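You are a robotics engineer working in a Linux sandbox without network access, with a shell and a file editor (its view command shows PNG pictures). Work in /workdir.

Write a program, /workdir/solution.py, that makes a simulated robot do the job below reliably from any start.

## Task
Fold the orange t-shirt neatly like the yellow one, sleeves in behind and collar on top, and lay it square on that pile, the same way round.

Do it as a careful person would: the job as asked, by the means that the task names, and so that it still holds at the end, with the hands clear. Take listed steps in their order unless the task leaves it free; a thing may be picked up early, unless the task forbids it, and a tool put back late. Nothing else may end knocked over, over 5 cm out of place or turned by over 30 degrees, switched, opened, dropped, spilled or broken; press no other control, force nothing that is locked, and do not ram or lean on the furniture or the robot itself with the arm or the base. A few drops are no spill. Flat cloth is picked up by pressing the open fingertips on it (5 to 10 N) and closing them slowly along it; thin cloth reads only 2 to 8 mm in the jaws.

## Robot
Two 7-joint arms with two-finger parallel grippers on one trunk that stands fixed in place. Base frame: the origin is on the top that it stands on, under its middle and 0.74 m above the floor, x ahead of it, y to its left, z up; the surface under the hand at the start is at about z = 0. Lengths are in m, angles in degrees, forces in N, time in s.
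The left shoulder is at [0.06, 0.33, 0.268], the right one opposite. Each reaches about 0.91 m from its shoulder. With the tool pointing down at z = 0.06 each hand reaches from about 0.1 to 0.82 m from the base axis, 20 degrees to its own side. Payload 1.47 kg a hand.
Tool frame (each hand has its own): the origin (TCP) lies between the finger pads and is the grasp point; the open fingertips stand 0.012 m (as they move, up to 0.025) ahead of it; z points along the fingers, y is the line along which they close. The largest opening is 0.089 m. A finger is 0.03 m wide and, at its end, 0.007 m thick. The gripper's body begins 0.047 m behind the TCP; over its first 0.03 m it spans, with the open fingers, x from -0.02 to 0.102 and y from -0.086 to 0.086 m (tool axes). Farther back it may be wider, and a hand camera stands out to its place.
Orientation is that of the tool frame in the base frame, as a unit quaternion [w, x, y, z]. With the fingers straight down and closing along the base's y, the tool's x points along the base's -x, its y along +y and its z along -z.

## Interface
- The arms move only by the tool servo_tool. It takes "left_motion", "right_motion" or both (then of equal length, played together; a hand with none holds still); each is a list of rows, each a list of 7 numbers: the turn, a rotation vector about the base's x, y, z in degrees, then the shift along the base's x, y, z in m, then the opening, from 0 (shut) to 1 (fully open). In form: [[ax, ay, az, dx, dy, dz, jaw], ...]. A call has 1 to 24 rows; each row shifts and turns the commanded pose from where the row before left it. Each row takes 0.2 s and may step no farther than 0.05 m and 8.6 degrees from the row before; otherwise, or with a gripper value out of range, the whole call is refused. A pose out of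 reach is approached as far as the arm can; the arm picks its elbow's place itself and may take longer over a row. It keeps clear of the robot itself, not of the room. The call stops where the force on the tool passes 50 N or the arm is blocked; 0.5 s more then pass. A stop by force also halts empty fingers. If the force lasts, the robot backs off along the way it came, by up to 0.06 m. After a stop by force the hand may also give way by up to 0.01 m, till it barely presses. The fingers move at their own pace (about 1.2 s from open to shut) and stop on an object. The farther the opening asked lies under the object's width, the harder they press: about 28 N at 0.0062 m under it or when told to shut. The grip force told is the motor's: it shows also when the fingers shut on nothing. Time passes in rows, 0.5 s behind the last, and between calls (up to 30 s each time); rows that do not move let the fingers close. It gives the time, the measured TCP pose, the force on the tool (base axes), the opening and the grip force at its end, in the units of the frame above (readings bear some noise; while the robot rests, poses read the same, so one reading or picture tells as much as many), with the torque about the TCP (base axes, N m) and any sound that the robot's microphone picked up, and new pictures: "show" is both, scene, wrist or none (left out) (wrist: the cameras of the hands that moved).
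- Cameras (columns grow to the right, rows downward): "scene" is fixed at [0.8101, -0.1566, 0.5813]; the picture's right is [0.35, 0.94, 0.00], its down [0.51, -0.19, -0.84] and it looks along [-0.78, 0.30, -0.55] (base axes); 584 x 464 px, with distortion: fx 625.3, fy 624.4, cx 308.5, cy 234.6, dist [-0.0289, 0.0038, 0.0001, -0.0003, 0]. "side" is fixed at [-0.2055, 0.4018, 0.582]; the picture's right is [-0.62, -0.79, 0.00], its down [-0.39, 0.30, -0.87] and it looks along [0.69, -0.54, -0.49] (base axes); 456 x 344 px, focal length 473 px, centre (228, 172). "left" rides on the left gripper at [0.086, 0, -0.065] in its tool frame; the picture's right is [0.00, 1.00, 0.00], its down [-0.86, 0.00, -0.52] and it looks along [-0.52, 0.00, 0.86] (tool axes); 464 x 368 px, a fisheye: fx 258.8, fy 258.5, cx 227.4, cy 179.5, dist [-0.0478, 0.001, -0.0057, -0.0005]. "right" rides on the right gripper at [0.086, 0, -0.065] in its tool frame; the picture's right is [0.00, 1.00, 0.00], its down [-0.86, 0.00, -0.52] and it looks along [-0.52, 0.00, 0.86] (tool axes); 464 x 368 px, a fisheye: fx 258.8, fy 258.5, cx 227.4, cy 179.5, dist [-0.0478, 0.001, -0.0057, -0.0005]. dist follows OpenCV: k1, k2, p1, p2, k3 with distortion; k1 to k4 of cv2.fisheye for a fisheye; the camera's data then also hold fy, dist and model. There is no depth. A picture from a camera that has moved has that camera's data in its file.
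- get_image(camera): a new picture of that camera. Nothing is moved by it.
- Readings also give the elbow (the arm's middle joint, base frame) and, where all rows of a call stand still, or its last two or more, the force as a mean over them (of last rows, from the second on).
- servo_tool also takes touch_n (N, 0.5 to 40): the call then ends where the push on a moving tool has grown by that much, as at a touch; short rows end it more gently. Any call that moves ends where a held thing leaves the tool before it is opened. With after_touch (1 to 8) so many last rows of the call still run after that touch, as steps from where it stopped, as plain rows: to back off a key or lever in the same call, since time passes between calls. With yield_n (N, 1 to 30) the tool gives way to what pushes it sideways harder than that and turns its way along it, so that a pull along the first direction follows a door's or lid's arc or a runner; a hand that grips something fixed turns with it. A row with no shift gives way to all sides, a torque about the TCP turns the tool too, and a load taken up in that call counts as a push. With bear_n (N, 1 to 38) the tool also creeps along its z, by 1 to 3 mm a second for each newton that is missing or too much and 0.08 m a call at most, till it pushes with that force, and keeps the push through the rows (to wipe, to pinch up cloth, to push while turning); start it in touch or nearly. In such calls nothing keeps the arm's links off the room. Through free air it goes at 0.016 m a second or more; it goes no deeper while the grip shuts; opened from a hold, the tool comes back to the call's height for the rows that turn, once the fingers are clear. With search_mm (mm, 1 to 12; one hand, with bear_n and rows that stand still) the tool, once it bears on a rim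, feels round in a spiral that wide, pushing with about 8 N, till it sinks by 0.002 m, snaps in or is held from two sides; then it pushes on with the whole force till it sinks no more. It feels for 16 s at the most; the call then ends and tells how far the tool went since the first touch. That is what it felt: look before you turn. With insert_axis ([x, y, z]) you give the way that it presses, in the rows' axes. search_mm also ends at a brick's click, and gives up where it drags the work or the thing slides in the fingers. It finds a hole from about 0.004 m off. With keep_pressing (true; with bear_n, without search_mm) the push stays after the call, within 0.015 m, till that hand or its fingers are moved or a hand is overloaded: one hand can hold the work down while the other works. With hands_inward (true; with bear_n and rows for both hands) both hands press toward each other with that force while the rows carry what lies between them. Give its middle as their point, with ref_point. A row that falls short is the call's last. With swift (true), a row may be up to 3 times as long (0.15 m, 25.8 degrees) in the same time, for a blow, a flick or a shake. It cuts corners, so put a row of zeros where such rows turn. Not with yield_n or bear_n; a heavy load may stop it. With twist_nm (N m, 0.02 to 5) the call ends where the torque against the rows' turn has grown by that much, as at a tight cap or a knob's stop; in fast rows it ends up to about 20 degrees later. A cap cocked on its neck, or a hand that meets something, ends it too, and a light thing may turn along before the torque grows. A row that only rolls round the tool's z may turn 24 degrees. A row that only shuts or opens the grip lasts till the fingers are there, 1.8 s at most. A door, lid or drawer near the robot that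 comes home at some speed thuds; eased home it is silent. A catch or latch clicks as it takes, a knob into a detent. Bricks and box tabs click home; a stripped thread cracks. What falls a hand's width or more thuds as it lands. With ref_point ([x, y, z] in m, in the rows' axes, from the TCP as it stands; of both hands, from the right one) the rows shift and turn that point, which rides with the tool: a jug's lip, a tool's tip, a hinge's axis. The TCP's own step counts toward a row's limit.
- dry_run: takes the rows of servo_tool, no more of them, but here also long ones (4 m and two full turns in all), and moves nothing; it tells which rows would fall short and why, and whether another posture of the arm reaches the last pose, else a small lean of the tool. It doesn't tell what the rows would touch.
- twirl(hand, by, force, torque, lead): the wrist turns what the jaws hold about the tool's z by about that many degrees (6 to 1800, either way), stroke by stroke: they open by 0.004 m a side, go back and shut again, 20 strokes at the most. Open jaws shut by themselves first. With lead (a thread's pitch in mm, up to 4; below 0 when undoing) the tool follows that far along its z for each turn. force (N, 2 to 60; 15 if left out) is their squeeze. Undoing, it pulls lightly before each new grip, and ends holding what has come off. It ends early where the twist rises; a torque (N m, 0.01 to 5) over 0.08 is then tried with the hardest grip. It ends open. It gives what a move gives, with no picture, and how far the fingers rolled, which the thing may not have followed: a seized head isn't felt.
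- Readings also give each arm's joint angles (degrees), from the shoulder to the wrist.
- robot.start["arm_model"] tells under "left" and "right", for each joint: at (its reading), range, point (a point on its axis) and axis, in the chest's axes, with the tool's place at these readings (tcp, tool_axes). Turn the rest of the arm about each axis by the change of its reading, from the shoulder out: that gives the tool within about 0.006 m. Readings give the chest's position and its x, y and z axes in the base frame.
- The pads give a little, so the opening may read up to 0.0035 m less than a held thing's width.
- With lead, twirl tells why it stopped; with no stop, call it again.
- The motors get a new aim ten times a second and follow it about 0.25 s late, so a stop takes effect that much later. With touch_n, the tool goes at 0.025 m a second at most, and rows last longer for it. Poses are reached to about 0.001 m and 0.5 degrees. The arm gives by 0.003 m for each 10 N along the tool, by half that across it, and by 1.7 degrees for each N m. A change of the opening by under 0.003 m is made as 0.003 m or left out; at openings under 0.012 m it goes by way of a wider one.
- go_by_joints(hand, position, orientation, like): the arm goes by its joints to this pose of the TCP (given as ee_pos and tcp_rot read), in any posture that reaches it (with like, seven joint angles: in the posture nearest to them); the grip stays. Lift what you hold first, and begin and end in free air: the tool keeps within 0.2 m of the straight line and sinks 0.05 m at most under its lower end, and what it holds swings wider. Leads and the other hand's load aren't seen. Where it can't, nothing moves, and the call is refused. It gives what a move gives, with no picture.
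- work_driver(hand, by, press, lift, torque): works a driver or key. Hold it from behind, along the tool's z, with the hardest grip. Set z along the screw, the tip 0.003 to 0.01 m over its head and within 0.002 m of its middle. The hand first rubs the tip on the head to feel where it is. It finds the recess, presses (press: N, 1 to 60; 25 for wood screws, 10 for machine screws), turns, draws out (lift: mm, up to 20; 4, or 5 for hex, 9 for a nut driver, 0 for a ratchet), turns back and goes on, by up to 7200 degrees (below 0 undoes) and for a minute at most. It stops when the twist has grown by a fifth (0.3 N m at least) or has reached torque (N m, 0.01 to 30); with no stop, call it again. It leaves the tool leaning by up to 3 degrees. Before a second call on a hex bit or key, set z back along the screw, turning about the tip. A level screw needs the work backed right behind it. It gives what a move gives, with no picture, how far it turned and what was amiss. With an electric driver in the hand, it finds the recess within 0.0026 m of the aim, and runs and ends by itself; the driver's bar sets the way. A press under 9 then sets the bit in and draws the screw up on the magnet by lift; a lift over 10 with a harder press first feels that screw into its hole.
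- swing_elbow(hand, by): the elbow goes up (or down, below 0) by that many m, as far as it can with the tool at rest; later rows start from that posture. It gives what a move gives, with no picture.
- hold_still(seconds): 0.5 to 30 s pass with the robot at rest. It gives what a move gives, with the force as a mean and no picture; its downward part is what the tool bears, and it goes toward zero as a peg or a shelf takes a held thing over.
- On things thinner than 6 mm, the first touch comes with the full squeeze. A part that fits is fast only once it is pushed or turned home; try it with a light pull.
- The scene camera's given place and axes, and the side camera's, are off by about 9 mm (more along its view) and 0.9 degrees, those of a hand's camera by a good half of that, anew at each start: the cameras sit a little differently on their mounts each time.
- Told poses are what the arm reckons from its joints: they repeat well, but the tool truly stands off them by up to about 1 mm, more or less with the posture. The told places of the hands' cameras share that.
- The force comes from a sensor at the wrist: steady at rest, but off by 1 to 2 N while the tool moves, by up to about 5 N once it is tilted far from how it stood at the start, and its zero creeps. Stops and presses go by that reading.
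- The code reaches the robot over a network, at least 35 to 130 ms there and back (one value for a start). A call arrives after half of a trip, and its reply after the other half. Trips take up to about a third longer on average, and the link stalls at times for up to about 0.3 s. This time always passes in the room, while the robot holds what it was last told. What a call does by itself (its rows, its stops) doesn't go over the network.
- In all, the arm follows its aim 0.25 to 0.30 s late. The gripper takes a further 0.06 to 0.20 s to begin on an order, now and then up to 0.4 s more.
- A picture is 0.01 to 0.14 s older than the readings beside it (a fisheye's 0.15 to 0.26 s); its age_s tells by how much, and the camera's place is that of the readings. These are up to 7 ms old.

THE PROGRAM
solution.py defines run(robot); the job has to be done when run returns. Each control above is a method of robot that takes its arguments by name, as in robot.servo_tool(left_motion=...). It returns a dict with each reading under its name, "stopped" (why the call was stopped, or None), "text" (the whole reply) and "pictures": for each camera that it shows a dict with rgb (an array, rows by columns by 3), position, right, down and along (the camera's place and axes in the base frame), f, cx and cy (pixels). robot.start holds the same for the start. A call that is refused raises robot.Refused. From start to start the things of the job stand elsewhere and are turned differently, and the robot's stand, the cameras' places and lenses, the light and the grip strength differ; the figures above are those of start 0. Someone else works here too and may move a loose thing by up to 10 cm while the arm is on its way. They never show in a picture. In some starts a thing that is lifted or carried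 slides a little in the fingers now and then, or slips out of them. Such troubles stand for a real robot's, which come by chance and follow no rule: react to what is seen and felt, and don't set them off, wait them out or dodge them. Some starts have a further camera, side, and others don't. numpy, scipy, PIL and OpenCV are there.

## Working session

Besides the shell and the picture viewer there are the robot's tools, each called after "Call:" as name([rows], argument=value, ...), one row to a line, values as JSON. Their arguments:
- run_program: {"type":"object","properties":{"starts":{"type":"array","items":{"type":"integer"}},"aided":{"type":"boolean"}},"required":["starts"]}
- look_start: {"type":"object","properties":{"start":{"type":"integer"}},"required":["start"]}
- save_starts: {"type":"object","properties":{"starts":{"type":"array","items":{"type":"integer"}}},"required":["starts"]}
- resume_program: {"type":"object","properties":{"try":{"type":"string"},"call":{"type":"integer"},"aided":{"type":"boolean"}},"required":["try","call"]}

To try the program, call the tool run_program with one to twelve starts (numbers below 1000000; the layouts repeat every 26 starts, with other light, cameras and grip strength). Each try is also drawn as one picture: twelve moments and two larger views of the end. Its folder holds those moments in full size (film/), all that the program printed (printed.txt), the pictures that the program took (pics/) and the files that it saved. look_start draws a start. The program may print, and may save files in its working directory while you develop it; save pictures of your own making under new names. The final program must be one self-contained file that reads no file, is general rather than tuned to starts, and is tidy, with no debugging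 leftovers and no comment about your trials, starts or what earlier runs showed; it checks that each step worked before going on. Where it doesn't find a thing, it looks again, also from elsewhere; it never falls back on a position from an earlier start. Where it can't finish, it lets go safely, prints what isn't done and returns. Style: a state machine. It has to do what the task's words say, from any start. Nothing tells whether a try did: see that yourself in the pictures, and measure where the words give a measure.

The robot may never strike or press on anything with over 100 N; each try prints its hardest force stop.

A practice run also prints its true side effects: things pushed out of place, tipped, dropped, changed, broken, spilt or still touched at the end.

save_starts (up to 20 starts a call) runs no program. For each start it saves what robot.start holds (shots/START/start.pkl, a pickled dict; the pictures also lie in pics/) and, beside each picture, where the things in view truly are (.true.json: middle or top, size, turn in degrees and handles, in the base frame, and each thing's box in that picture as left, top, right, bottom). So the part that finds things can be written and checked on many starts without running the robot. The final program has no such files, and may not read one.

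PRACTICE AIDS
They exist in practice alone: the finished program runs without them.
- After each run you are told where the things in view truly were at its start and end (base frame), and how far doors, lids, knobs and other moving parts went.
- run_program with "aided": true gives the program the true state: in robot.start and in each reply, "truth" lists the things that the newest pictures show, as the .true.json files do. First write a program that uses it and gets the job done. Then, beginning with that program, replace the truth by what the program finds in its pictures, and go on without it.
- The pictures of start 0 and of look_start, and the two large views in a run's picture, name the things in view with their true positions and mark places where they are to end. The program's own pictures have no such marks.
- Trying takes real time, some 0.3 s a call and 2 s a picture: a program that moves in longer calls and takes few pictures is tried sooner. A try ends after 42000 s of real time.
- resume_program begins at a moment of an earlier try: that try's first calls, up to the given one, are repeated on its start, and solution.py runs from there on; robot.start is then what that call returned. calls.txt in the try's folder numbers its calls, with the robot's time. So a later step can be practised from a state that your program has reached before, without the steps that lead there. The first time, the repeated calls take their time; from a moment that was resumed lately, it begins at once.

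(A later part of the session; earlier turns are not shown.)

```bash
cd /workdir && cat src/3_arms.py src/4_sight.py
```

```text
# ------------------------------------------------------------------------------- moving the arms

TIP = 0.025  # from the tool's origin to the ends of the fingers
FULL_OPENING = 0.089
EMPTY, THICKEST = 0.0009, 0.022  # jaws that hold cloth read between these
PARKED_JOINTS = (-32, 0, 118, 0, 94)  # the second to the sixth, with the elbow straight above the arm


class Arms:
    """Both arms. A leg is an array of poses, rows by hands by 6; a path is a list of legs."""

    def __init__(self, robot):
        self.robot = robot
        self.read(robot.start)
        self.jaws = np.minimum(self.widths / FULL_OPENING, 1.0)

    def read(self, reply):
        poses = []
        for hand, name in enumerate(HANDS):
            place = np.array(reply[name + "_ee_pos"], float)
            turned = Rotation.from_quat(np.roll(reply[name + "_tcp_rot"], -1))
            along = turned.apply([0, 0, 1])
            tilt = unit(along[:2]) * np.degrees(np.arctan2(norm(along[:2]), -along[2]))
            yaw = bearing((attitude([0, 0, 0, 0, *tilt]).inv() * turned).apply([1, 0, 0])[0] * [1, -1, 1])
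            wrist = (1 - 2 * hand) * reply[name + "_joint angles"][-1]
            yaw = wrap(yaw, bearing(place[:2] - SHOULDERS[hand, :2]) + 180 + wrist)
            poses.append([*place, yaw, *tilt])
        self.poses, self.time = np.array(poses), reply["time_s"]
        self.widths = np.array([reply[name + "_grip_width"] for name in HANDS])
        self.pushes = np.array([reply[name + "_contact_force"][2] for name in HANDS])
        self.elbows = np.array([reply[name + "_elbow"] for name in HANDS])
        self.flipped = np.array([abs(reply[name + "_joint angles"][2]) > 100 for name in HANDS])
        self.reading = reply  #DEV

    def steps(self, path, stride, turn):
        """The path cut into even steps, beginning where the hands are."""
        cut = [self.poses]
        for leg in path:
            leg = np.concatenate([[cut[-1]], leg])
            change = np.diff(leg, axis=0)
            effort = np.maximum(norm(change[..., :3]) / stride, (abs(change[..., 3]) + norm(change[..., 4:])) / turn)
            done = np.r_[0, np.cumsum(effort.max(1) + 1e-9)]
            marks = np.linspace(0, done[-1], int(done[-1]) + 2)[1:]
            cut.extend(np.stack([np.interp(marks, done, c) for c in leg.reshape(-1, 12).T], 1).reshape(-1, 2, 6))
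        return np.array(cut)

    @staticmethod
    def motions(hands, poses, jaws):
        motions = {}
        for hand in hands:
            turned = attitude(poses[:, hand])
            motions[HANDS[hand] + "_motion"] = np.c_[(turned[1:] * turned[:-1].inv()).as_rotvec(degrees=True),
                                                     np.diff(poses[:, hand, :3], axis=0), jaws[:, hand]].tolist()
        return motions

    def send(self, hands, poses, jaws, **options):
        """Play the rows; tell why they stopped, or None."""
        for first in range(0, len(jaws), 24):
            rows = slice(first, first + 24)
            reply = self.robot.servo_tool(**self.motions(hands, poses[first:first + 25], jaws[rows]), **options)
            self.jaws[list(hands)] = jaws[rows][-1, list(hands)]
            self.read(reply)
            log_move(self, hands, poses[first:first + 25][-1], options)  #DEV
            if reply["stopped"] or not self.at(poses[first:first + 25][-1]):
                return reply["stopped"]
        return None

    def move(self, path, jaw=None, hands=None, stride=0.045, **options):
        poses = self.steps(path, stride, 24 if options.get("swift") else 8)
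        if hands is None:
            hands = [hand for hand in (0, 1) if np.ptp(poses[:, hand] * [1, 1, 1, .002, .002, .002], 0).max() > 0.002]
        if not len(hands):
            return None
        jaws = np.tile(self.jaws if jaw is None else np.broadcast_to(jaw, 2), (len(poses) - 1, 1))
        return self.send(hands, poses, jaws, **options)

    def follow(self, path, **options):
        """Move, and make sure that the hands got to the end."""
        stopped = self.move(path, **options)
        if stopped or not self.at(path[-1][-1]):
            raise Setback(stopped or "a hand fell short")

    def at(self, poses):
        return norm(self.poses[:, :3] - poses[:, :3]).max() < 0.02

    def grip(self, hands, openings, **options):
        return self.send(hands, np.repeat(self.poses[None], len(openings) + 1, 0),
                         np.repeat(np.array(openings, float)[:, None], 2, 1), **options)

    def rise(self, z):
        high = self.poses.copy()
        high[:, 2] = np.maximum(high[:, 2], z)
        self.move([high[None]])

    def in_reach(self, path):
        """Ask the robot whether it could follow the path."""
        for stride in (0.12, 0.2, 0.35, 1.0):
            poses = self.steps(path, stride, stride * 250)
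            if len(poses) <= 25:
                break
        poses = poses[:25]
        hands = [hand for hand in (0, 1) if np.ptp(poses[:, hand], 0).max() > 0] or [0]
        try:
            reply = self.robot.dry_run(**self.motions(hands, poses, np.full((len(poses) - 1, 2), 0.4)))
        except self.robot.Refused:
            log("dry refused", __import__("sys").exc_info()[1])  #DEV
            return True
        log("dry", reply["text"]) if "fall short" in reply["text"] else None  #DEV
        return "fall short" not in reply["text"]

    @staticmethod
    def swing(start, end, height):
        """A path that lifts the hands, swings them round their shoulders and lowers them."""
        moving = [hand for hand in (0, 1) if abs(start[hand] - end[hand]).max() > 1e-6]
        legs = [np.repeat(poses[None], count, 0) for poses, count in ((start, 5), (start, 15), (end, 5))]
        for hand in moving:
            a, b = start[hand], end[hand]
            outs = np.array([a[:2], b[:2]]) - SHOULDERS[hand, :2]
            round_way = SHOULDERS[hand, :2] + between(*norm(outs), 15)[:, None] * heading(between(*bearing(outs), 15))
            rest = between(a[2:], b[2:], 15)
            over = stance(hand, round_way, np.maximum(rest[:, 0], height), rest[:, 1], rest[:, 2:])
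            for leg, poses in zip(legs, (between(a, over[0], 5), over, between(over[-1], b, 5))):
                leg[:, hand] = poses
        return [leg for leg in legs if np.ptp(leg, 0).max() > 1e-3]

    def routes(self, room, end):
        """Ways for the empty hands to these poses, the least awkward first."""
        start = self.poses
        ways = [[start, end], [start, np.array([end[0], start[1]]), end], [start, np.array([start[0], end[1]]), end]]
        for hand in (0, 1):
            one, two = start.copy(), end.copy()
            one[hand] = two[hand] = parking(room, hand)[0]
            ways += [[start, one, two, end], [start, one, end]]
        found = {}
        for way, height in itertools.product(ways, (0.16, 0.36)):
            path = [leg for a, b in zip(way, way[1:]) for leg in self.swing(a, b, height)] or [end[None]]
            cost = strain(room, np.concatenate(path))
            freed = np.argmax(cost < BLOCKED)
            if freed <= 8 and cost[:freed + 1].max() < cost[0] + 5 and cost[freed:].max() < BLOCKED:
                found[round(cost[freed:].max() + cost[freed:].mean() + 0.15 * len(path), 3)] = path
        return [found[cost] for cost in sorted(found)]

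    def part(self, room):
        """Draw each hand a little way toward its own side, by whichever way is free."""
        for hand in np.argsort(self.poses[:, 1] * (1, -1)):
            homeward = bearing(parking(room, hand)[0, :2] - self.poses[hand, :2])
            ends = np.repeat(self.poses[None], 10, 0)
            ends[:, hand, :2] += 0.1 * heading(homeward + np.repeat((0, 40, -40, 80, -80), 2))
            ends[:, hand, 2] = np.maximum(ends[:, hand, 2], np.tile((0.12, 0.22), 5))
            cost = strain(room, ends)
            for index in np.argsort(cost)[:4]:
                if cost[index] < max(BLOCKED, strain(room, self.poses[None])[0]) and self.in_reach([ends[[index]]]):
                    if not self.move([ends[[index]]]):
                        break

    def travel(self, room, end, jaw=None):
        """Bring the empty hands to these poses."""
        if strain(room, end[None])[0] >= BLOCKED:
            raise Setback("no room for the hands there")
        for _ in range(4):
            path = next(filter(self.in_reach, self.routes(room, end)[:4]), None)
            if path is not None:
                self.move([part for leg in path for part in (leg, leg[-1:])], jaw, (0, 1), stride=0.1, swift=True)
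                if self.at(end):
                    return
            log("part")  #DEV
            self.part(room)
        raise Setback("no free way for the hands")

    def get_ready(self, room, poses, most_turn, most_stray):
        """If a wrist has far to turn for these poses or an elbow has strayed, park the arms and set their joints."""
        turns = np.clip(wrist_turns(poses), 20, 340)
        elbows = [arm_balls(hand, self.poses[[hand]])[0][0, -2] for hand in (0, 1)]

        def amiss():
            return (abs(turns - wrist_turns(self.poses)) > most_turn) | self.flipped

        if not (amiss() | (norm(self.elbows - elbows) > most_stray)).any():
            return
        parked = np.array([parking(room, hand)[0] for hand in (0, 1)])
        bearings = bearing(parked[:, :2] - SHOULDERS[:, :2])
        parked[:, 3] = bearings + np.clip(wrist_turns(self.poses), 40, 320)
        self.travel(room, parked)
        parked[:, 3] = bearings + turns
        for hand, side in enumerate((1, -1)):
            if amiss()[hand] or norm(self.elbows[hand] - arm_balls(hand, parked[[hand]])[0][0, -2]) > most_stray:
                try:
                    self.read(self.robot.go_by_joints(
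                        hand=HANDS[hand], position=parked[hand, :3].tolist(),
                        orientation=np.roll(attitude(parked[hand]).as_quat()[0], 1).tolist(),
                        like=[-side * bearings[hand], *PARKED_JOINTS, side * (turns[hand] - 180)]))
                    log_move(self, [hand], parked, ["joints"])  #DEV
                except self.robot.Refused:
                    log("joints refused", __import__("sys").exc_info()[1])  #DEV
                    continue


def wrist_turns(poses):
    return poses[:, 3] - bearing(poses[:, :2] - SHOULDERS[:, :2])


def parking(room, hand):
    """Poses that keep a hand out of the way, the easiest first."""
    side = 1 - 2 * hand
    angles = side * np.array([35.0, 55.0, 15.0, 75.0])
    poses = stance(hand, SHOULDERS[hand, :2] + 0.3 * heading(angles), 0.4, angles + 180)
    cost = arm_strain(room, hand, poses)[0] + 0.01 * np.arange(len(poses))
    return poses[np.argsort(cost)]


# ---------------------------------------------------------------------------------------- seeing

EYE_HEIGHT = 0.58
EYE_PITCH = 17.0  # at this lean the part of the picture that the fingers leave free looks straight down
EYE_PLACE = np.array([0.086, 0.0, -0.065])
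FINGER_OUTLINE = np.array([[0.2, 0.11], [0.56, 0.11], [0.9, 0.6], [0.9, 0.9], [0.0, 0.9], [0.0, 0.55], [0.22, 0.55]])


def eye_pose(hand, xy, turn=180.0, height=EYE_HEIGHT):
    """The pose that holds the hand's camera over a point, or as near to it as the arm allows."""
    out = xy - SHOULDERS[hand, :2]
    yaw = bearing(out) + turn
    pose = np.array([0, 0, 0, yaw, *(-EYE_PITCH * heading(yaw))])
    eye = SHOULDERS[hand, :2] + unit(out) * np.clip(norm(out), 0.36, 0.64)
    place = np.r_[eye, height] - attitude(pose).apply(EYE_PLACE)[0]
    return stance(hand, place[:2], place[2], yaw, pose[4:])[0]


class View:
    """A picture from a hand's camera, with its colours taken relative to the table's."""

    def __init__(self, picture, trim=(0.0, 0.0)):
        self.picture = picture
        self.eye = np.array(picture["position"], float)
        self.axes = self.trimmed_axes(trim)

        rgb = np.log(cv2.GaussianBlur(picture["rgb"].astype(np.float32), (0, 0), 0.7) + 8)
        rows, columns = np.indices(rgb.shape[:2])
        radius = np.hypot(columns - picture["cx"], rows - picture["cy"]) / picture["f"]
        clear = (radius < 0.95).astype(np.uint8)
        for side in (1, -1):
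            corners = FINGER_OUTLINE * [side, 1] * picture["f"] + [picture["cx"], picture["cy"]]
            cv2.fillPoly(clear, [corners.astype(np.int32)], 0)
        colour = rgb[..., :2] - rgb[..., 1:]
        warmth = colour.sum(-1)
        low, high = np.percentile(warmth[(clear > 0) & (radius < 0.7)], (8, 30))
        table = np.median(colour[(clear > 0) & (warmth >= low) & (warmth <= high)], 0)
        self.layers = np.dstack([colour - table, clear]).astype(np.float32)

    def trimmed_axes(self, trim):
        told = np.array([self.picture[name] for name in ("right", "down", "along")], float)
        return Rotation.from_rotvec([*trim, 0], degrees=True).as_matrix() @ told

    def pixels(self, points):
        x, y, z = np.moveaxis((points - self.eye) @ self.axes.T, -1, 0)
        off_axis = np.hypot(x, y) + 1e-9
        angle = np.minimum(np.arctan2(off_axis, z), 1.5)
        scale = angle * np.polyval([*self.picture["dist"][3::-1], 1], angle ** 2) / off_axis
        return (self.picture["cx"] + self.picture["f"] * x * scale, self.picture["cy"] + self.picture["fy"] * y * scale)

    def from_above(self, grid, z):
        """What the picture shows of the cells of a level plane."""
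        columns, rows = self.pixels(np.dstack([grid.xy, np.full(grid.xy.shape[:2], z)]))
        return Colours(cv2.remap(self.layers, columns.astype(np.float32), rows.astype(np.float32), cv2.INTER_LINEAR))


class Colours:
    """Masks from the logarithms of red over green and of green over blue, which are 0 on the table."""

    def __init__(self, layers):
        self.layers = layers
        red, green, clear = np.moveaxis(layers, -1, 0)
        self.warmth = warmth = red + green
        self.seen = clear > 0.99
        self.table = self.seen & (abs(warmth) < 0.2) & (abs(red) < 0.17) & (abs(green) < 0.12)
        self.orange = self.seen & (warmth > 0.85) & (red > 0.4 * warmth) & (red < 0.68 * warmth)
        self.yellow = self.seen & (warmth > 0.62) & (red > 0.17 * warmth) & (red < 0.35 * warmth)
        self.green = self.seen & (green > 0.25) & (red < 0.3 * green - 0.02)
        self.warm = self.seen & (warmth > 0.58) & (red > 0.36 * warmth)

    def completed(self, other):
        return Colours(np.where(self.seen[..., None], self.layers, other.layers))


def camera_trim(views, grid, known):
    """The small turn of a camera at which its pictures, taken as it turned on the spot, agree best."""
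    shared = known & grid.grown(np.all([view.from_above(grid, 0.015).seen for view in views], 0), -0.03)

    def mismatch(trim):
        maps = []
        for view in views:
            view.axes = view.trimmed_axes(trim)
            maps.append(cv2.GaussianBlur(np.clip(view.from_above(grid, 0.015).warmth, 0.35, 0.8), (0, 0), 1.5)[shared])
        return np.var(maps, 0).sum()

    found = optimize.minimize(mismatch, np.zeros(2), method="Nelder-Mead",
                              options={"initial_simplex": [[0, 0], [0.6, 0], [0, 0.6]], "xatol": 0.02, "fatol": 1.0})
    return found.x if norm(found.x) < 3 else np.zeros(2)


def largest(mask, weights=None):
    labels, count = ndimage.label(mask)
    if not count:
        return mask
    sizes = ndimage.sum(mask if weights is None else weights, labels, range(1, count + 1))
    return (labels == 1 + np.argmax(sizes)) & (sizes.max() > 0)


def shirt_mask(grid, colours, allowed):
    """The cells of the orange shirt, its print included."""
    core = grid.opened(colours.orange & allowed, 0.004)
    cloth = grid.opened(colours.warm & allowed, 0.006) | core | (colours.green & allowed)
    cloth = grid.grown(grid.grown(cloth, 0.003), -0.002)
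    cloth = ndimage.binary_fill_holes(largest(cloth, core))
    rim = grid.grown(cloth, 0.006) & (colours.warm | colours.green)
    return grid.opened(ndimage.binary_fill_holes(grid.grown(cloth, -0.003) | rim), 0.003)


def yellow_mask(grid, colours, allowed):
    return grid.grown(ndimage.binary_fill_holes(largest(grid.opened(colours.yellow & allowed, 0.004))), 0.002)


class Room:
    """A map of the table: where it is free, where tall things stand, where the shirt and the pile lie."""

    TALL = 0.28  # what is not table, shirt or pile is taken to be this tall, unless the table shows through there
    VOXEL = 0.01
    grid = Grid((-0.1, -0.9), (0.95, 0.9), 0.005)

    def __init__(self, views=(), known_pile=None):
        grid = self.grid
        self.pile_top, self.pile_covered = known_pile.top if known_pile else 0.05, False
        self.tall = self.low = self.bare = self.floor = np.zeros(grid.xy.shape[:2], np.float32)
        self.shirt = self.pile = self.allowed = np.zeros(grid.xy.shape[:2], bool)
        self.space = np.clip(np.arange(0, 0.6, self.VOXEL) - self.TALL, 0, 1)[None, None]
        if not views:
            return
        level = [view.from_above(grid, 0.0) for view in views]
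        raised = [view.from_above(grid, 0.02) for view in views]
        free = grid.opened(np.any([c.table for c in level], 0), 0.008)
        free = largest(free)
        top = np.zeros(free.shape, np.uint8)
        if free.any():
            cv2.fillConvexPoly(top, cv2.convexHull(np.argwhere(free)[:, ::-1].astype(np.int32)), 1)
        inner = grid.grown(top > 0, -0.01) & ~grid.grown(free, -0.01)

        def agreed(masks):
            return inner & (np.sum(masks, 0) >= np.maximum(0.45 * np.sum([c.seen for c in raised], 0), 1))

        robot = np.min([norm(grid.xy - place) for place in (*SHOULDERS[:, :2], (0, 0))], 0) - 0.065
        self.shirt = ndimage.binary_fill_holes(largest(grid.opened(
            agreed([c.orange | c.green for c in raised]), 0.008), agreed([c.orange for c in raised])))
        self.pile = ndimage.binary_fill_holes(largest(grid.opened(agreed([c.yellow for c in raised]), 0.008)))
        if known_pile:
            outside = known_pile.outside(grid.xy)
            self.pile_covered = outside[self.shirt].min(initial=1) < 0.005 and outside[self.pile].max(initial=0) < 0.035
            self.pile = outside < 0 if self.pile_covered else self.pile
        near_pile = grid.grown(self.pile, 0.045) & ~free & ~self.shirt
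        near_shirt = grid.grown(self.shirt, 0.025) & ~near_pile
        other = grid.opened(~(free | near_pile | near_shirt | self.shirt), 0.007) | (robot < 0)
        self.tall = grid.distance(grid.opened(other & (robot > 0.07) & (grid.xy[..., 0] > 0.1), 0.007))
        self.space = self.carved(views, [grid.grown(free & c.table | near_shirt & c.orange, -0.005) for c in level])
        self.low = grid.distance(self.pile | grid.opened(near_pile, 0.007))
        self.bare = grid.distance(other)
        self.floor = np.minimum(self.bare, self.low)
        self.allowed = grid.grown(top > 0, 0.01) & ~grid.grown(other, -0.01)

    def add_pile(self, pile):
        self.pile_top, self.low = pile.top, np.minimum(self.low, pile.outside(self.grid.xy) - 0.004).astype(np.float32)

    def carved(self, views, grounds):
        """For the space over the table, the distance to the tall things, less what the views see the ground through."""
        places = self.grid.xy[::2, ::2]
        solid = np.zeros((*places.shape[:2], round(0.6 / self.VOXEL)), bool)
        for layer in range(round(self.TALL / self.VOXEL), -1, -1):
            passed = [self.grid.read(ground.astype(np.float32), view.eye[:2] + (places - view.eye[:2])
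                                     / max(1 - layer * self.VOXEL / view.eye[2], 0.1)) > 0.9 for view, ground in zip(views, grounds)]
            solid[..., layer] = solid[..., layer + 1] | (self.tall[::2, ::2] < 0) & ~np.any(passed, 0)
        return (ndimage.distance_transform_edt(~solid) * self.VOXEL).astype(np.float32)

    def tall_gap(self, balls, radii):
        index = np.moveaxis(balls - np.r_[self.grid.low, 0], -1, 0) / self.VOXEL
        return (ndimage.map_coordinates(self.space, index, order=1, mode="nearest") - radii).min(-1)

    def low_gap(self, balls, radii):
        over_table = (balls[..., 2] - radii)[..., 1:].min(-1) - 0.008  # the first ball is the fingertips
        balls, radii = balls[..., :len(HAND_BALLS), :], radii[:len(HAND_BALLS)]
        aside = np.maximum(self.grid.read(self.low, balls[..., :2]), 0)
        return np.minimum((np.hypot(aside, np.maximum(balls[..., 2] - self.pile_top, 0)) - radii).min(-1), over_table)

    def height(self, places):
        """How high the ground may be under the fingers at these places."""
        return self.pile_top * (self.grid.read(self.low, np.atleast_2d(places)).min(-1) < 0.03)

    def middle(self, mask):
        return self.grid.xy[mask].mean(0)
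```

```bash
cd /workdir && cat src/5_shirt.py src/7_eyes.py
```

```text
# ------------------------------------------------------------------------ the shape of the shirt

# The flat shirt, across and along from the middle of its hem. Only the half to the left is listed.
BODY_HALF, BODY_LENGTH = 0.156, 0.42
EDGES = {"hem": [(0, 0), (BODY_HALF, 0)],
         "side": [(BODY_HALF, 0), (BODY_HALF, 0.22)],
         "shoulder": [(0.143, 0.372), (0.062, 0.403)],
         "neck": [(0.062, 0.403), (0.05, BODY_LENGTH), (0.03, 0.409), (0, 0.405)]}
BODY = [(BODY_HALF, 0), (BODY_HALF, 0.366), (0.062, 0.403), (0.05, BODY_LENGTH), (0.03, 0.409)]
SLEEVE = [(BODY_HALF, 0.2), (0.255, 0.2), (0.255, 0.33), (BODY_HALF, 0.38)]  # wherever it may droop to


def outline():
    """Points along the edges that a flat shirt shows, with their outward normals and names."""
    points, normals, names = [], [], []
    for (name, corners), side in itertools.product(EDGES.items(), (1, -1)):
        for a, b in zip(np.array(corners), np.array(corners[1:])):
            count = int(round(norm(b - a) / 0.011))
            points += [(a + (b - a) * (k + 0.5) / count) * [side, 1] for k in range(count)]
            normals += [unit(b - a)[::-1] * [side, -1]] * count
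            names += [name + "+-"[side < 0]] * count
    return np.array(points), np.array(normals), np.array(names)


class Pattern:
    grid = Grid((-0.4, -0.2), (0.4, 0.6), 0.004)
    points, normals, names = outline()

    def __init__(self):
        self.body = self.grid.distance(self.filled([BODY + [(-a, b) for a, b in BODY[::-1]]]))
        self.sleeves = self.grid.distance(self.filled([SLEEVE, [(-a, b) for a, b in SLEEVE]]))
        self.whole = np.minimum(self.body, self.sleeves)
        self.area = (self.body < 0).sum() * self.grid.cell ** 2

    def filled(self, polygons):
        image = np.zeros(self.grid.xy.shape[:2], np.uint8)
        for corners in polygons:
            cells = np.round((np.array(corners) - self.grid.low) / self.grid.cell)
            cv2.fillPoly(image, [cells[:, ::-1].astype(np.int32)], 1)
        return image > 0


PATTERN = Pattern()


class Outline:
    """The shirt as seen from above."""

    def __init__(self, grid, mask, colours):
        self.grid, self.mask = grid, mask
        self.cells = grid.xy[mask]
        self.middle = self.cells.mean(0)
        self.area = len(self.cells) * grid.cell ** 2
        self.print_cells = grid.xy[mask & grid.opened(colours.green, 0.003)]
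        self.yellow_cells = grid.xy[~mask & grid.opened(colours.yellow, 0.005)]
        self.shows_print = len(self.print_cells) * grid.cell ** 2 > 4e-4
        self.depth = grid.distance(mask)
        self.slope = unit(np.stack(np.gradient(cv2.GaussianBlur(self.depth, (0, 0), 0.004 / grid.cell)), -1))
        self.rim = self.cells[self.depth[mask] > -grid.cell]

    def matches(self, frames, slack, scale=(1, 1)):
        """For each frame and each point of the pattern's edges, how well the outline follows it."""
        frames = np.atleast_2d(frames)[:, None]
        xy = on_table(frames, *(PATTERN.points * scale).T)
        normals = on_table(frames * [0, 0, 1], *PATTERN.normals.T)
        facing = sum(self.grid.read(self.slope[..., k], xy) * normals[..., k] for k in (0, 1))
        return np.exp(-(self.grid.read(self.depth, xy) / slack) ** 2) * np.clip(facing, 0, 1) ** 4

    def score(self, frames, slack, scale=(1, 1), folded=()):
        """How well the pattern's edges show, but for its folded sides, less the share of cloth that lies off it."""
        cells = self.cells[::len(self.cells) // 211 + 1]
        places = np.stack(in_frame(np.atleast_2d(frames)[:, None], cells), -1) / scale
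        outside = np.clip(PATTERN.grid.read(PATTERN.whole, places) / 0.015, 0, 1).mean(-1)
        showing = (np.outer(folded, PATTERN.points[:, 0]) < 0.07).all(0)
        return self.matches(frames, slack, scale)[:, showing].mean(-1) - 1.5 * outside

    def refined(self, frame, scale=(1, 1), folded=()):
        """The best fit near a frame; as the cloth may be a little stretched or gathered, its scale may vary."""
        def varied(step):
            return frame + step[:3] * (0.01, 0.01, 3.0), np.clip(scale + 0.02 * step[3:], (0.94, 0.92), (1.04, 1.06))

        def misfit(step):
            moved, scaled = varied(step)
            return (0.05 if folded else 0.002) * (step[3:] ** 2).sum() - self.score(moved, 0.012, scaled, folded)[0]

        found = optimize.minimize(misfit, np.zeros(5), method="Nelder-Mead",
                                  options={"initial_simplex": np.r_[np.zeros((1, 5)), np.eye(5)], "xatol": 0.05})
        return Fit(self, *varied(found.x), -found.fun)

    def fit(self, expected=None):
        """The pattern as it best covers the outline; a fit in about the expected direction is favoured."""
        def favour(direction):
            return 0.2 * (expected is not None and abs(wrap(direction - expected)) < 45)

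        shifts = np.mgrid[-0.06:0.061:0.015, -0.06:0.061:0.015].reshape(2, -1).T
        rough = []
        for direction in range(0, 360, 6):
            frames = np.c_[self.middle + shifts - 0.215 * heading(direction), np.full(len(shifts), direction)]
            scores = self.score(frames, 0.018) + favour(direction)
            rough.append((scores.max(), *frames[np.argmax(scores)]))
        rough = np.array(rough)
        peaks = rough[(rough[:, 0] >= np.roll(rough[:, 0], 1)) & (rough[:, 0] >= np.roll(rough[:, 0], -1))]
        fits = [self.refined(peak[1:]) for peak in peaks[np.argsort(-peaks[:, 0])[:3]]]
        return max(fits, key=lambda fit: fit.score + favour(fit.frame[2]))

    def tip(self, direction, cells=None):
        """The farthest point of the outline in a direction."""
        cells = self.rim if cells is None else cells
        far = cells @ unit(np.asarray(direction))
        return cells[far > far.max() - 0.003].mean(0)

    def inside(self, xy, depth, within=0.03):
        """The nearest place to xy that lies so deep in the cloth."""
        for wanted in (depth, 0.6 * depth, 0):
            cells = self.cells[self.depth[self.mask] <= -wanted]
            if len(cells) and (norm(cells - xy).min() < within + wanted or not wanted):
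                return cells[np.argmin(norm(cells - xy))]

    def reach(self, frame, side, low, high):
        """How far the cloth reaches out to this side of the frame, between two places along it."""
        across, along = in_frame(frame, self.rim)
        return (side * across)[(along > low) & (along < high)].max(initial=0) + self.grid.cell / 2

    def begins(self, frame, place):
        """How far along the frame the cloth begins, at this place across it."""
        across, along = in_frame(frame, self.rim)
        near = (abs(across - place) < 0.006) & (along < 0.03)
        return np.median(along[near]) - self.grid.cell / 2 if near.any() else 0.0

    def notches(self):
        """The cells that lie in the hollows of the outline."""
        hull = np.zeros(self.mask.shape, np.uint8)
        cv2.fillConvexPoly(hull, cv2.convexHull(np.argwhere(self.mask)[:, ::-1].astype(np.int32)), 1)
        return self.grid.xy[(hull > 0) & (self.depth > 0.002)]

    def edges(self):
        """Straight stretches of the outline that begin at a corner: their two ends, and how unlike the hem each is."""
        contour = max(cv2.findContours(self.mask.astype(np.uint8), cv2.RETR_EXTERNAL, cv2.CHAIN_APPROX_NONE)[0], key=len)
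        ring = ndimage.gaussian_filter1d(self.grid.xy[contour[:, 0, 1], contour[:, 0, 0]], 1.5, axis=0, mode="wrap")
        run = np.r_[0, np.cumsum(norm(np.diff(ring, axis=0)))]
        ring = np.stack([np.interp(np.arange(0, run[-1], 0.004), run, part) for part in ring.T], -1)
        bend = wrap(bearing(np.roll(ring, -10, 0) - ring) - bearing(ring - np.roll(ring, 10, 0)))
        bend *= np.sign(bend.sum())
        is_corner = (bend > 35) & (bend == ndimage.maximum_filter1d(bend, 15, mode="wrap"))
        for first, way in itertools.product(np.flatnonzero(is_corner), (1, -1)):
            onward = (first + way * np.arange(90)) % len(ring)
            stretch, found = ring[onward] - ring[first], []
            for last in np.flatnonzero(norm(stretch) > 0.17):
                crooked = abs(in_frame([0, 0, bearing(stretch[last])], stretch[:last])[0]).max()
                askew = abs(bend[first] - 90) + (abs(bend[onward[last]] - 90) if is_corner[onward[last]] else 90)
                found.append((220 * crooked + 0.06 * askew + 70 * abs(norm(stretch[last]) - 2 * BODY_HALF), onward[last]))
            if found:
                yield ring[first], ring[min(found)[1]], min(found)[0]

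    def corners(self):
        """The tips that stand out from the outline."""
        hull = cv2.approxPolyDP(cv2.convexHull(self.rim.astype(np.float32)), 0.012, True)
        return hull[:, 0].astype(float)


class Fit:
    """The pattern laid over an outline, and how well its parts agree."""

    def __init__(self, shape, frame, scale, score):
        self.frame, self.scale, self.score = frame, scale, score
        matches = shape.matches(frame, 0.012, scale)[0]
        self.parts = {name: matches[PATTERN.names == name].mean() for name in set(PATTERN.names)}
        places = np.stack(in_frame(frame, shape.cells), -1) / scale
        body = PATTERN.grid.read(PATTERN.body, places)
        self.cover = (body < 0).sum() * shape.grid.cell ** 2 / (PATTERN.area * np.prod(scale))
        sleeve = (body > 0.006) & (PATTERN.grid.read(PATTERN.sleeves, places) < 0)
        self.sleeves = [(sleeve & (side * places[:, 0] > 0)).sum() * shape.grid.cell ** 2 for side in (1, -1)]

    def is_flat(self, least_score):
        return self.score > least_score and self.cover > 0.95 and min(self.sleeves) > 8e-4 and self.scale[1] > 0.995

    def shows_hem(self):
        least = np.interp(self.score, (0.5, 0.75), (0.65, 0.35))
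        return self.score > 0.45 and all(self.parts["hem" + side] > least and self.parts["side" + side] > 0.3 for side in "+-")

    def shows_shoulders(self):
        return self.score > 0.6 and self.cover > 0.85 and min(self.parts["shoulder" + side] for side in "+-") > 0.4


class Box:
    """The rectangle that a folded shape fills. Its frame lies in the middle of the near end."""

    def __init__(self, shape, direction, spread=15):
        rim = shape.rim - shape.middle
        normals = np.stack([shape.grid.read(shape.slope[..., k], shape.rim) for k in (0, 1)], -1)

        def sides(angle):
            ways = heading(angle + np.array([0, 90, 180, 270]))
            reach, facing = rim @ ways.T, normals @ ways.T > 0.8
            edges = np.array([np.median(r[f]) if f.any() else r.max() for r, f in zip(reach.T, facing.T)])
            return edges + shape.grid.cell / 2, reach - edges

        angle = min(direction + np.arange(-spread, spread + 0.1, 0.5), key=lambda a: abs(sides(a)[1].max(1)).mean())
        (far, left, near, right), beyond = sides(angle)
        self.frame = np.r_[on_table([*shape.middle, angle], (left - right) / 2, -near), angle]
        self.width, self.length = left + right, far + near
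        self.middle = on_table(self.frame, 0, self.length / 2)
        self.proud = beyond.max(0)  # how far anything stands out at the far end, left, near end and right
        self.fill = shape.area / (self.width * self.length)

    def bounds(self):
        """Frame, width and length of the rectangle that takes in all that stands out."""
        far, left, near, right = self.proud
        return (np.r_[on_table(self.frame, (left - right) / 2, -near), self.frame[2]],
                self.width + left + right, self.length + far + near)


# ------------------------------------------------------------------------------ going to look

STATIONS = ((0.36, 0.16), (0.42, 0.45))  # of the left camera; the right one stands opposite
FAR_STATIONS = ((0.62, 0.2), (0.2, 0.7))


class Eyes:
    """The hands' cameras, and the map of the room that they give."""

    def __init__(self, arms):
        self.arms = arms
        self.room = Room()
        self.trims = np.zeros((2, 2))

    def view(self, hand):
        reply = self.arms.robot.get_image(camera=HANDS[hand])
        return View(reply["pictures"][HANDS[hand]], self.trims[hand])

    def go_to(self, poses):
        self.arms.get_ready(self.room, poses, 100, 0.25)
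        self.arms.travel(self.room, poses, jaw=1.0)

    def survey(self, known_pile=None):
        """Map the room, from farther out too if the shirt or the pile does not show."""
        views = []
        for stations in (STATIONS, FAR_STATIONS):
            for x, y in stations:
                poses = np.array([eye_pose(hand, np.array([x, side * y])) for hand, side in enumerate((1, -1))])
                self.go_to(poses)
                views += [self.view(hand) for hand in (0, 1)]
            self.room = Room(views, known_pile)
            keep("room", room_image(self.room)) if x > 0.4 else 0  #DEV
            if self.room.shirt.any() and self.room.pile.any():
                return
        raise Setback("the shirt or the pile is not to be seen")

    def look(self, hand, xy, turn=180.0):
        options = np.array([[eye_pose(hand, xy, turn), aside][::1 - 2 * hand] for aside in parking(self.room, 1 - hand)])
        self.go_to(options[np.argmin(strain(self.room, options).round())])
        return self.view(hand)

    def looks(self, xy):
        """Views of a place from above, the best first."""
        hands = np.argsort(abs(norm(xy - SHOULDERS[:, :2]) - 0.48))
        for turn, hand in itertools.product((180.0, 110.0, 250.0), hands):
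            try:
                yield self.look(int(hand), xy, turn)
            except Setback:
                continue

    def calibrate(self, xy):
        """Trim each camera by turning it over an easy spot from which it sees this place."""
        grid = Grid(xy - 0.45, xy + 0.45, 0.004)
        known = self.room.grid.read(self.room.allowed.astype(float), grid.xy) > 0.99
        turns = (90.0, 180.0, 270.0)
        for hand in (0, 1):
            def awkwardness(spot):
                poses = np.array([eye_pose(hand, spot, turn) for turn in turns])
                return arm_strain(self.room, hand, poses)[0].max() + 20 * norm(spot - xy)

            spot = min(SHOULDERS[hand, :2] + 0.46 * heading(np.arange(-60, 61, 6)), key=awkwardness)
            self.trims[hand] = camera_trim([self.look(hand, spot, turn) for turn in turns], grid, known)
        log("trims", self.trims.ravel())  #DEV

    def outline(self, xy, z, mask_of, least_area):
        """The outline of a thing round xy at this height, from as many views as it takes to see it whole."""
        grid = Grid(xy - 0.42, xy + 0.42, 0.002)
        allowed = self.room.grid.read(self.room.allowed.astype(float), grid.xy) > 0.5
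        colours = None
        for view in self.looks(xy):
            first = view if colours is None else first  #DEV
            seen = view.from_above(grid, z)
            colours = colours.completed(seen) if colours else seen
            mask = mask_of(grid, colours, allowed)
            if mask.sum() * grid.cell ** 2 > least_area and colours.seen[grid.grown(mask, 0.008)].all():
                shape = Outline(grid, mask, colours)
                shape.view, shape.z = first, z  #DEV
                return shape
        raise Setback("a shirt does not show whole")

    def shirt(self, xy, z=0.005):
        shape = self.outline(xy, z, shirt_mask, 0.008)
        return shape if norm(shape.middle - xy) < 0.07 else self.outline(shape.middle, z, shirt_mask, 0.008)

    def pile(self, top):
        """The pile. Its collar is at the end where the neck makes a notch in the yellow shirt's outline."""
        shape = self.outline(self.room.middle(self.room.pile), top - 0.011, yellow_mask, 0.02)
        longest = np.linalg.svd(shape.cells - shape.middle, full_matrices=False)[2][0]
        box = Box(shape, bearing(longest), 25)
        along = in_frame(box.frame, shape.notches())[1]
        ends = [(along < 0.03).sum(), (along > box.length - 0.03).sum()]
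        if ends[0] > ends[1]:
            box = Box(shape, box.frame[2] + 180, 2)
        keep("pile", shape_image(shape, box=box))  #DEV
        log("pile", box.middle, wrap(box.frame[2]), box.width, box.length, "z", top, "ends", np.array(ends), "fill", box.fill, box.proud)  #DEV
        return Pile(box, top)
```

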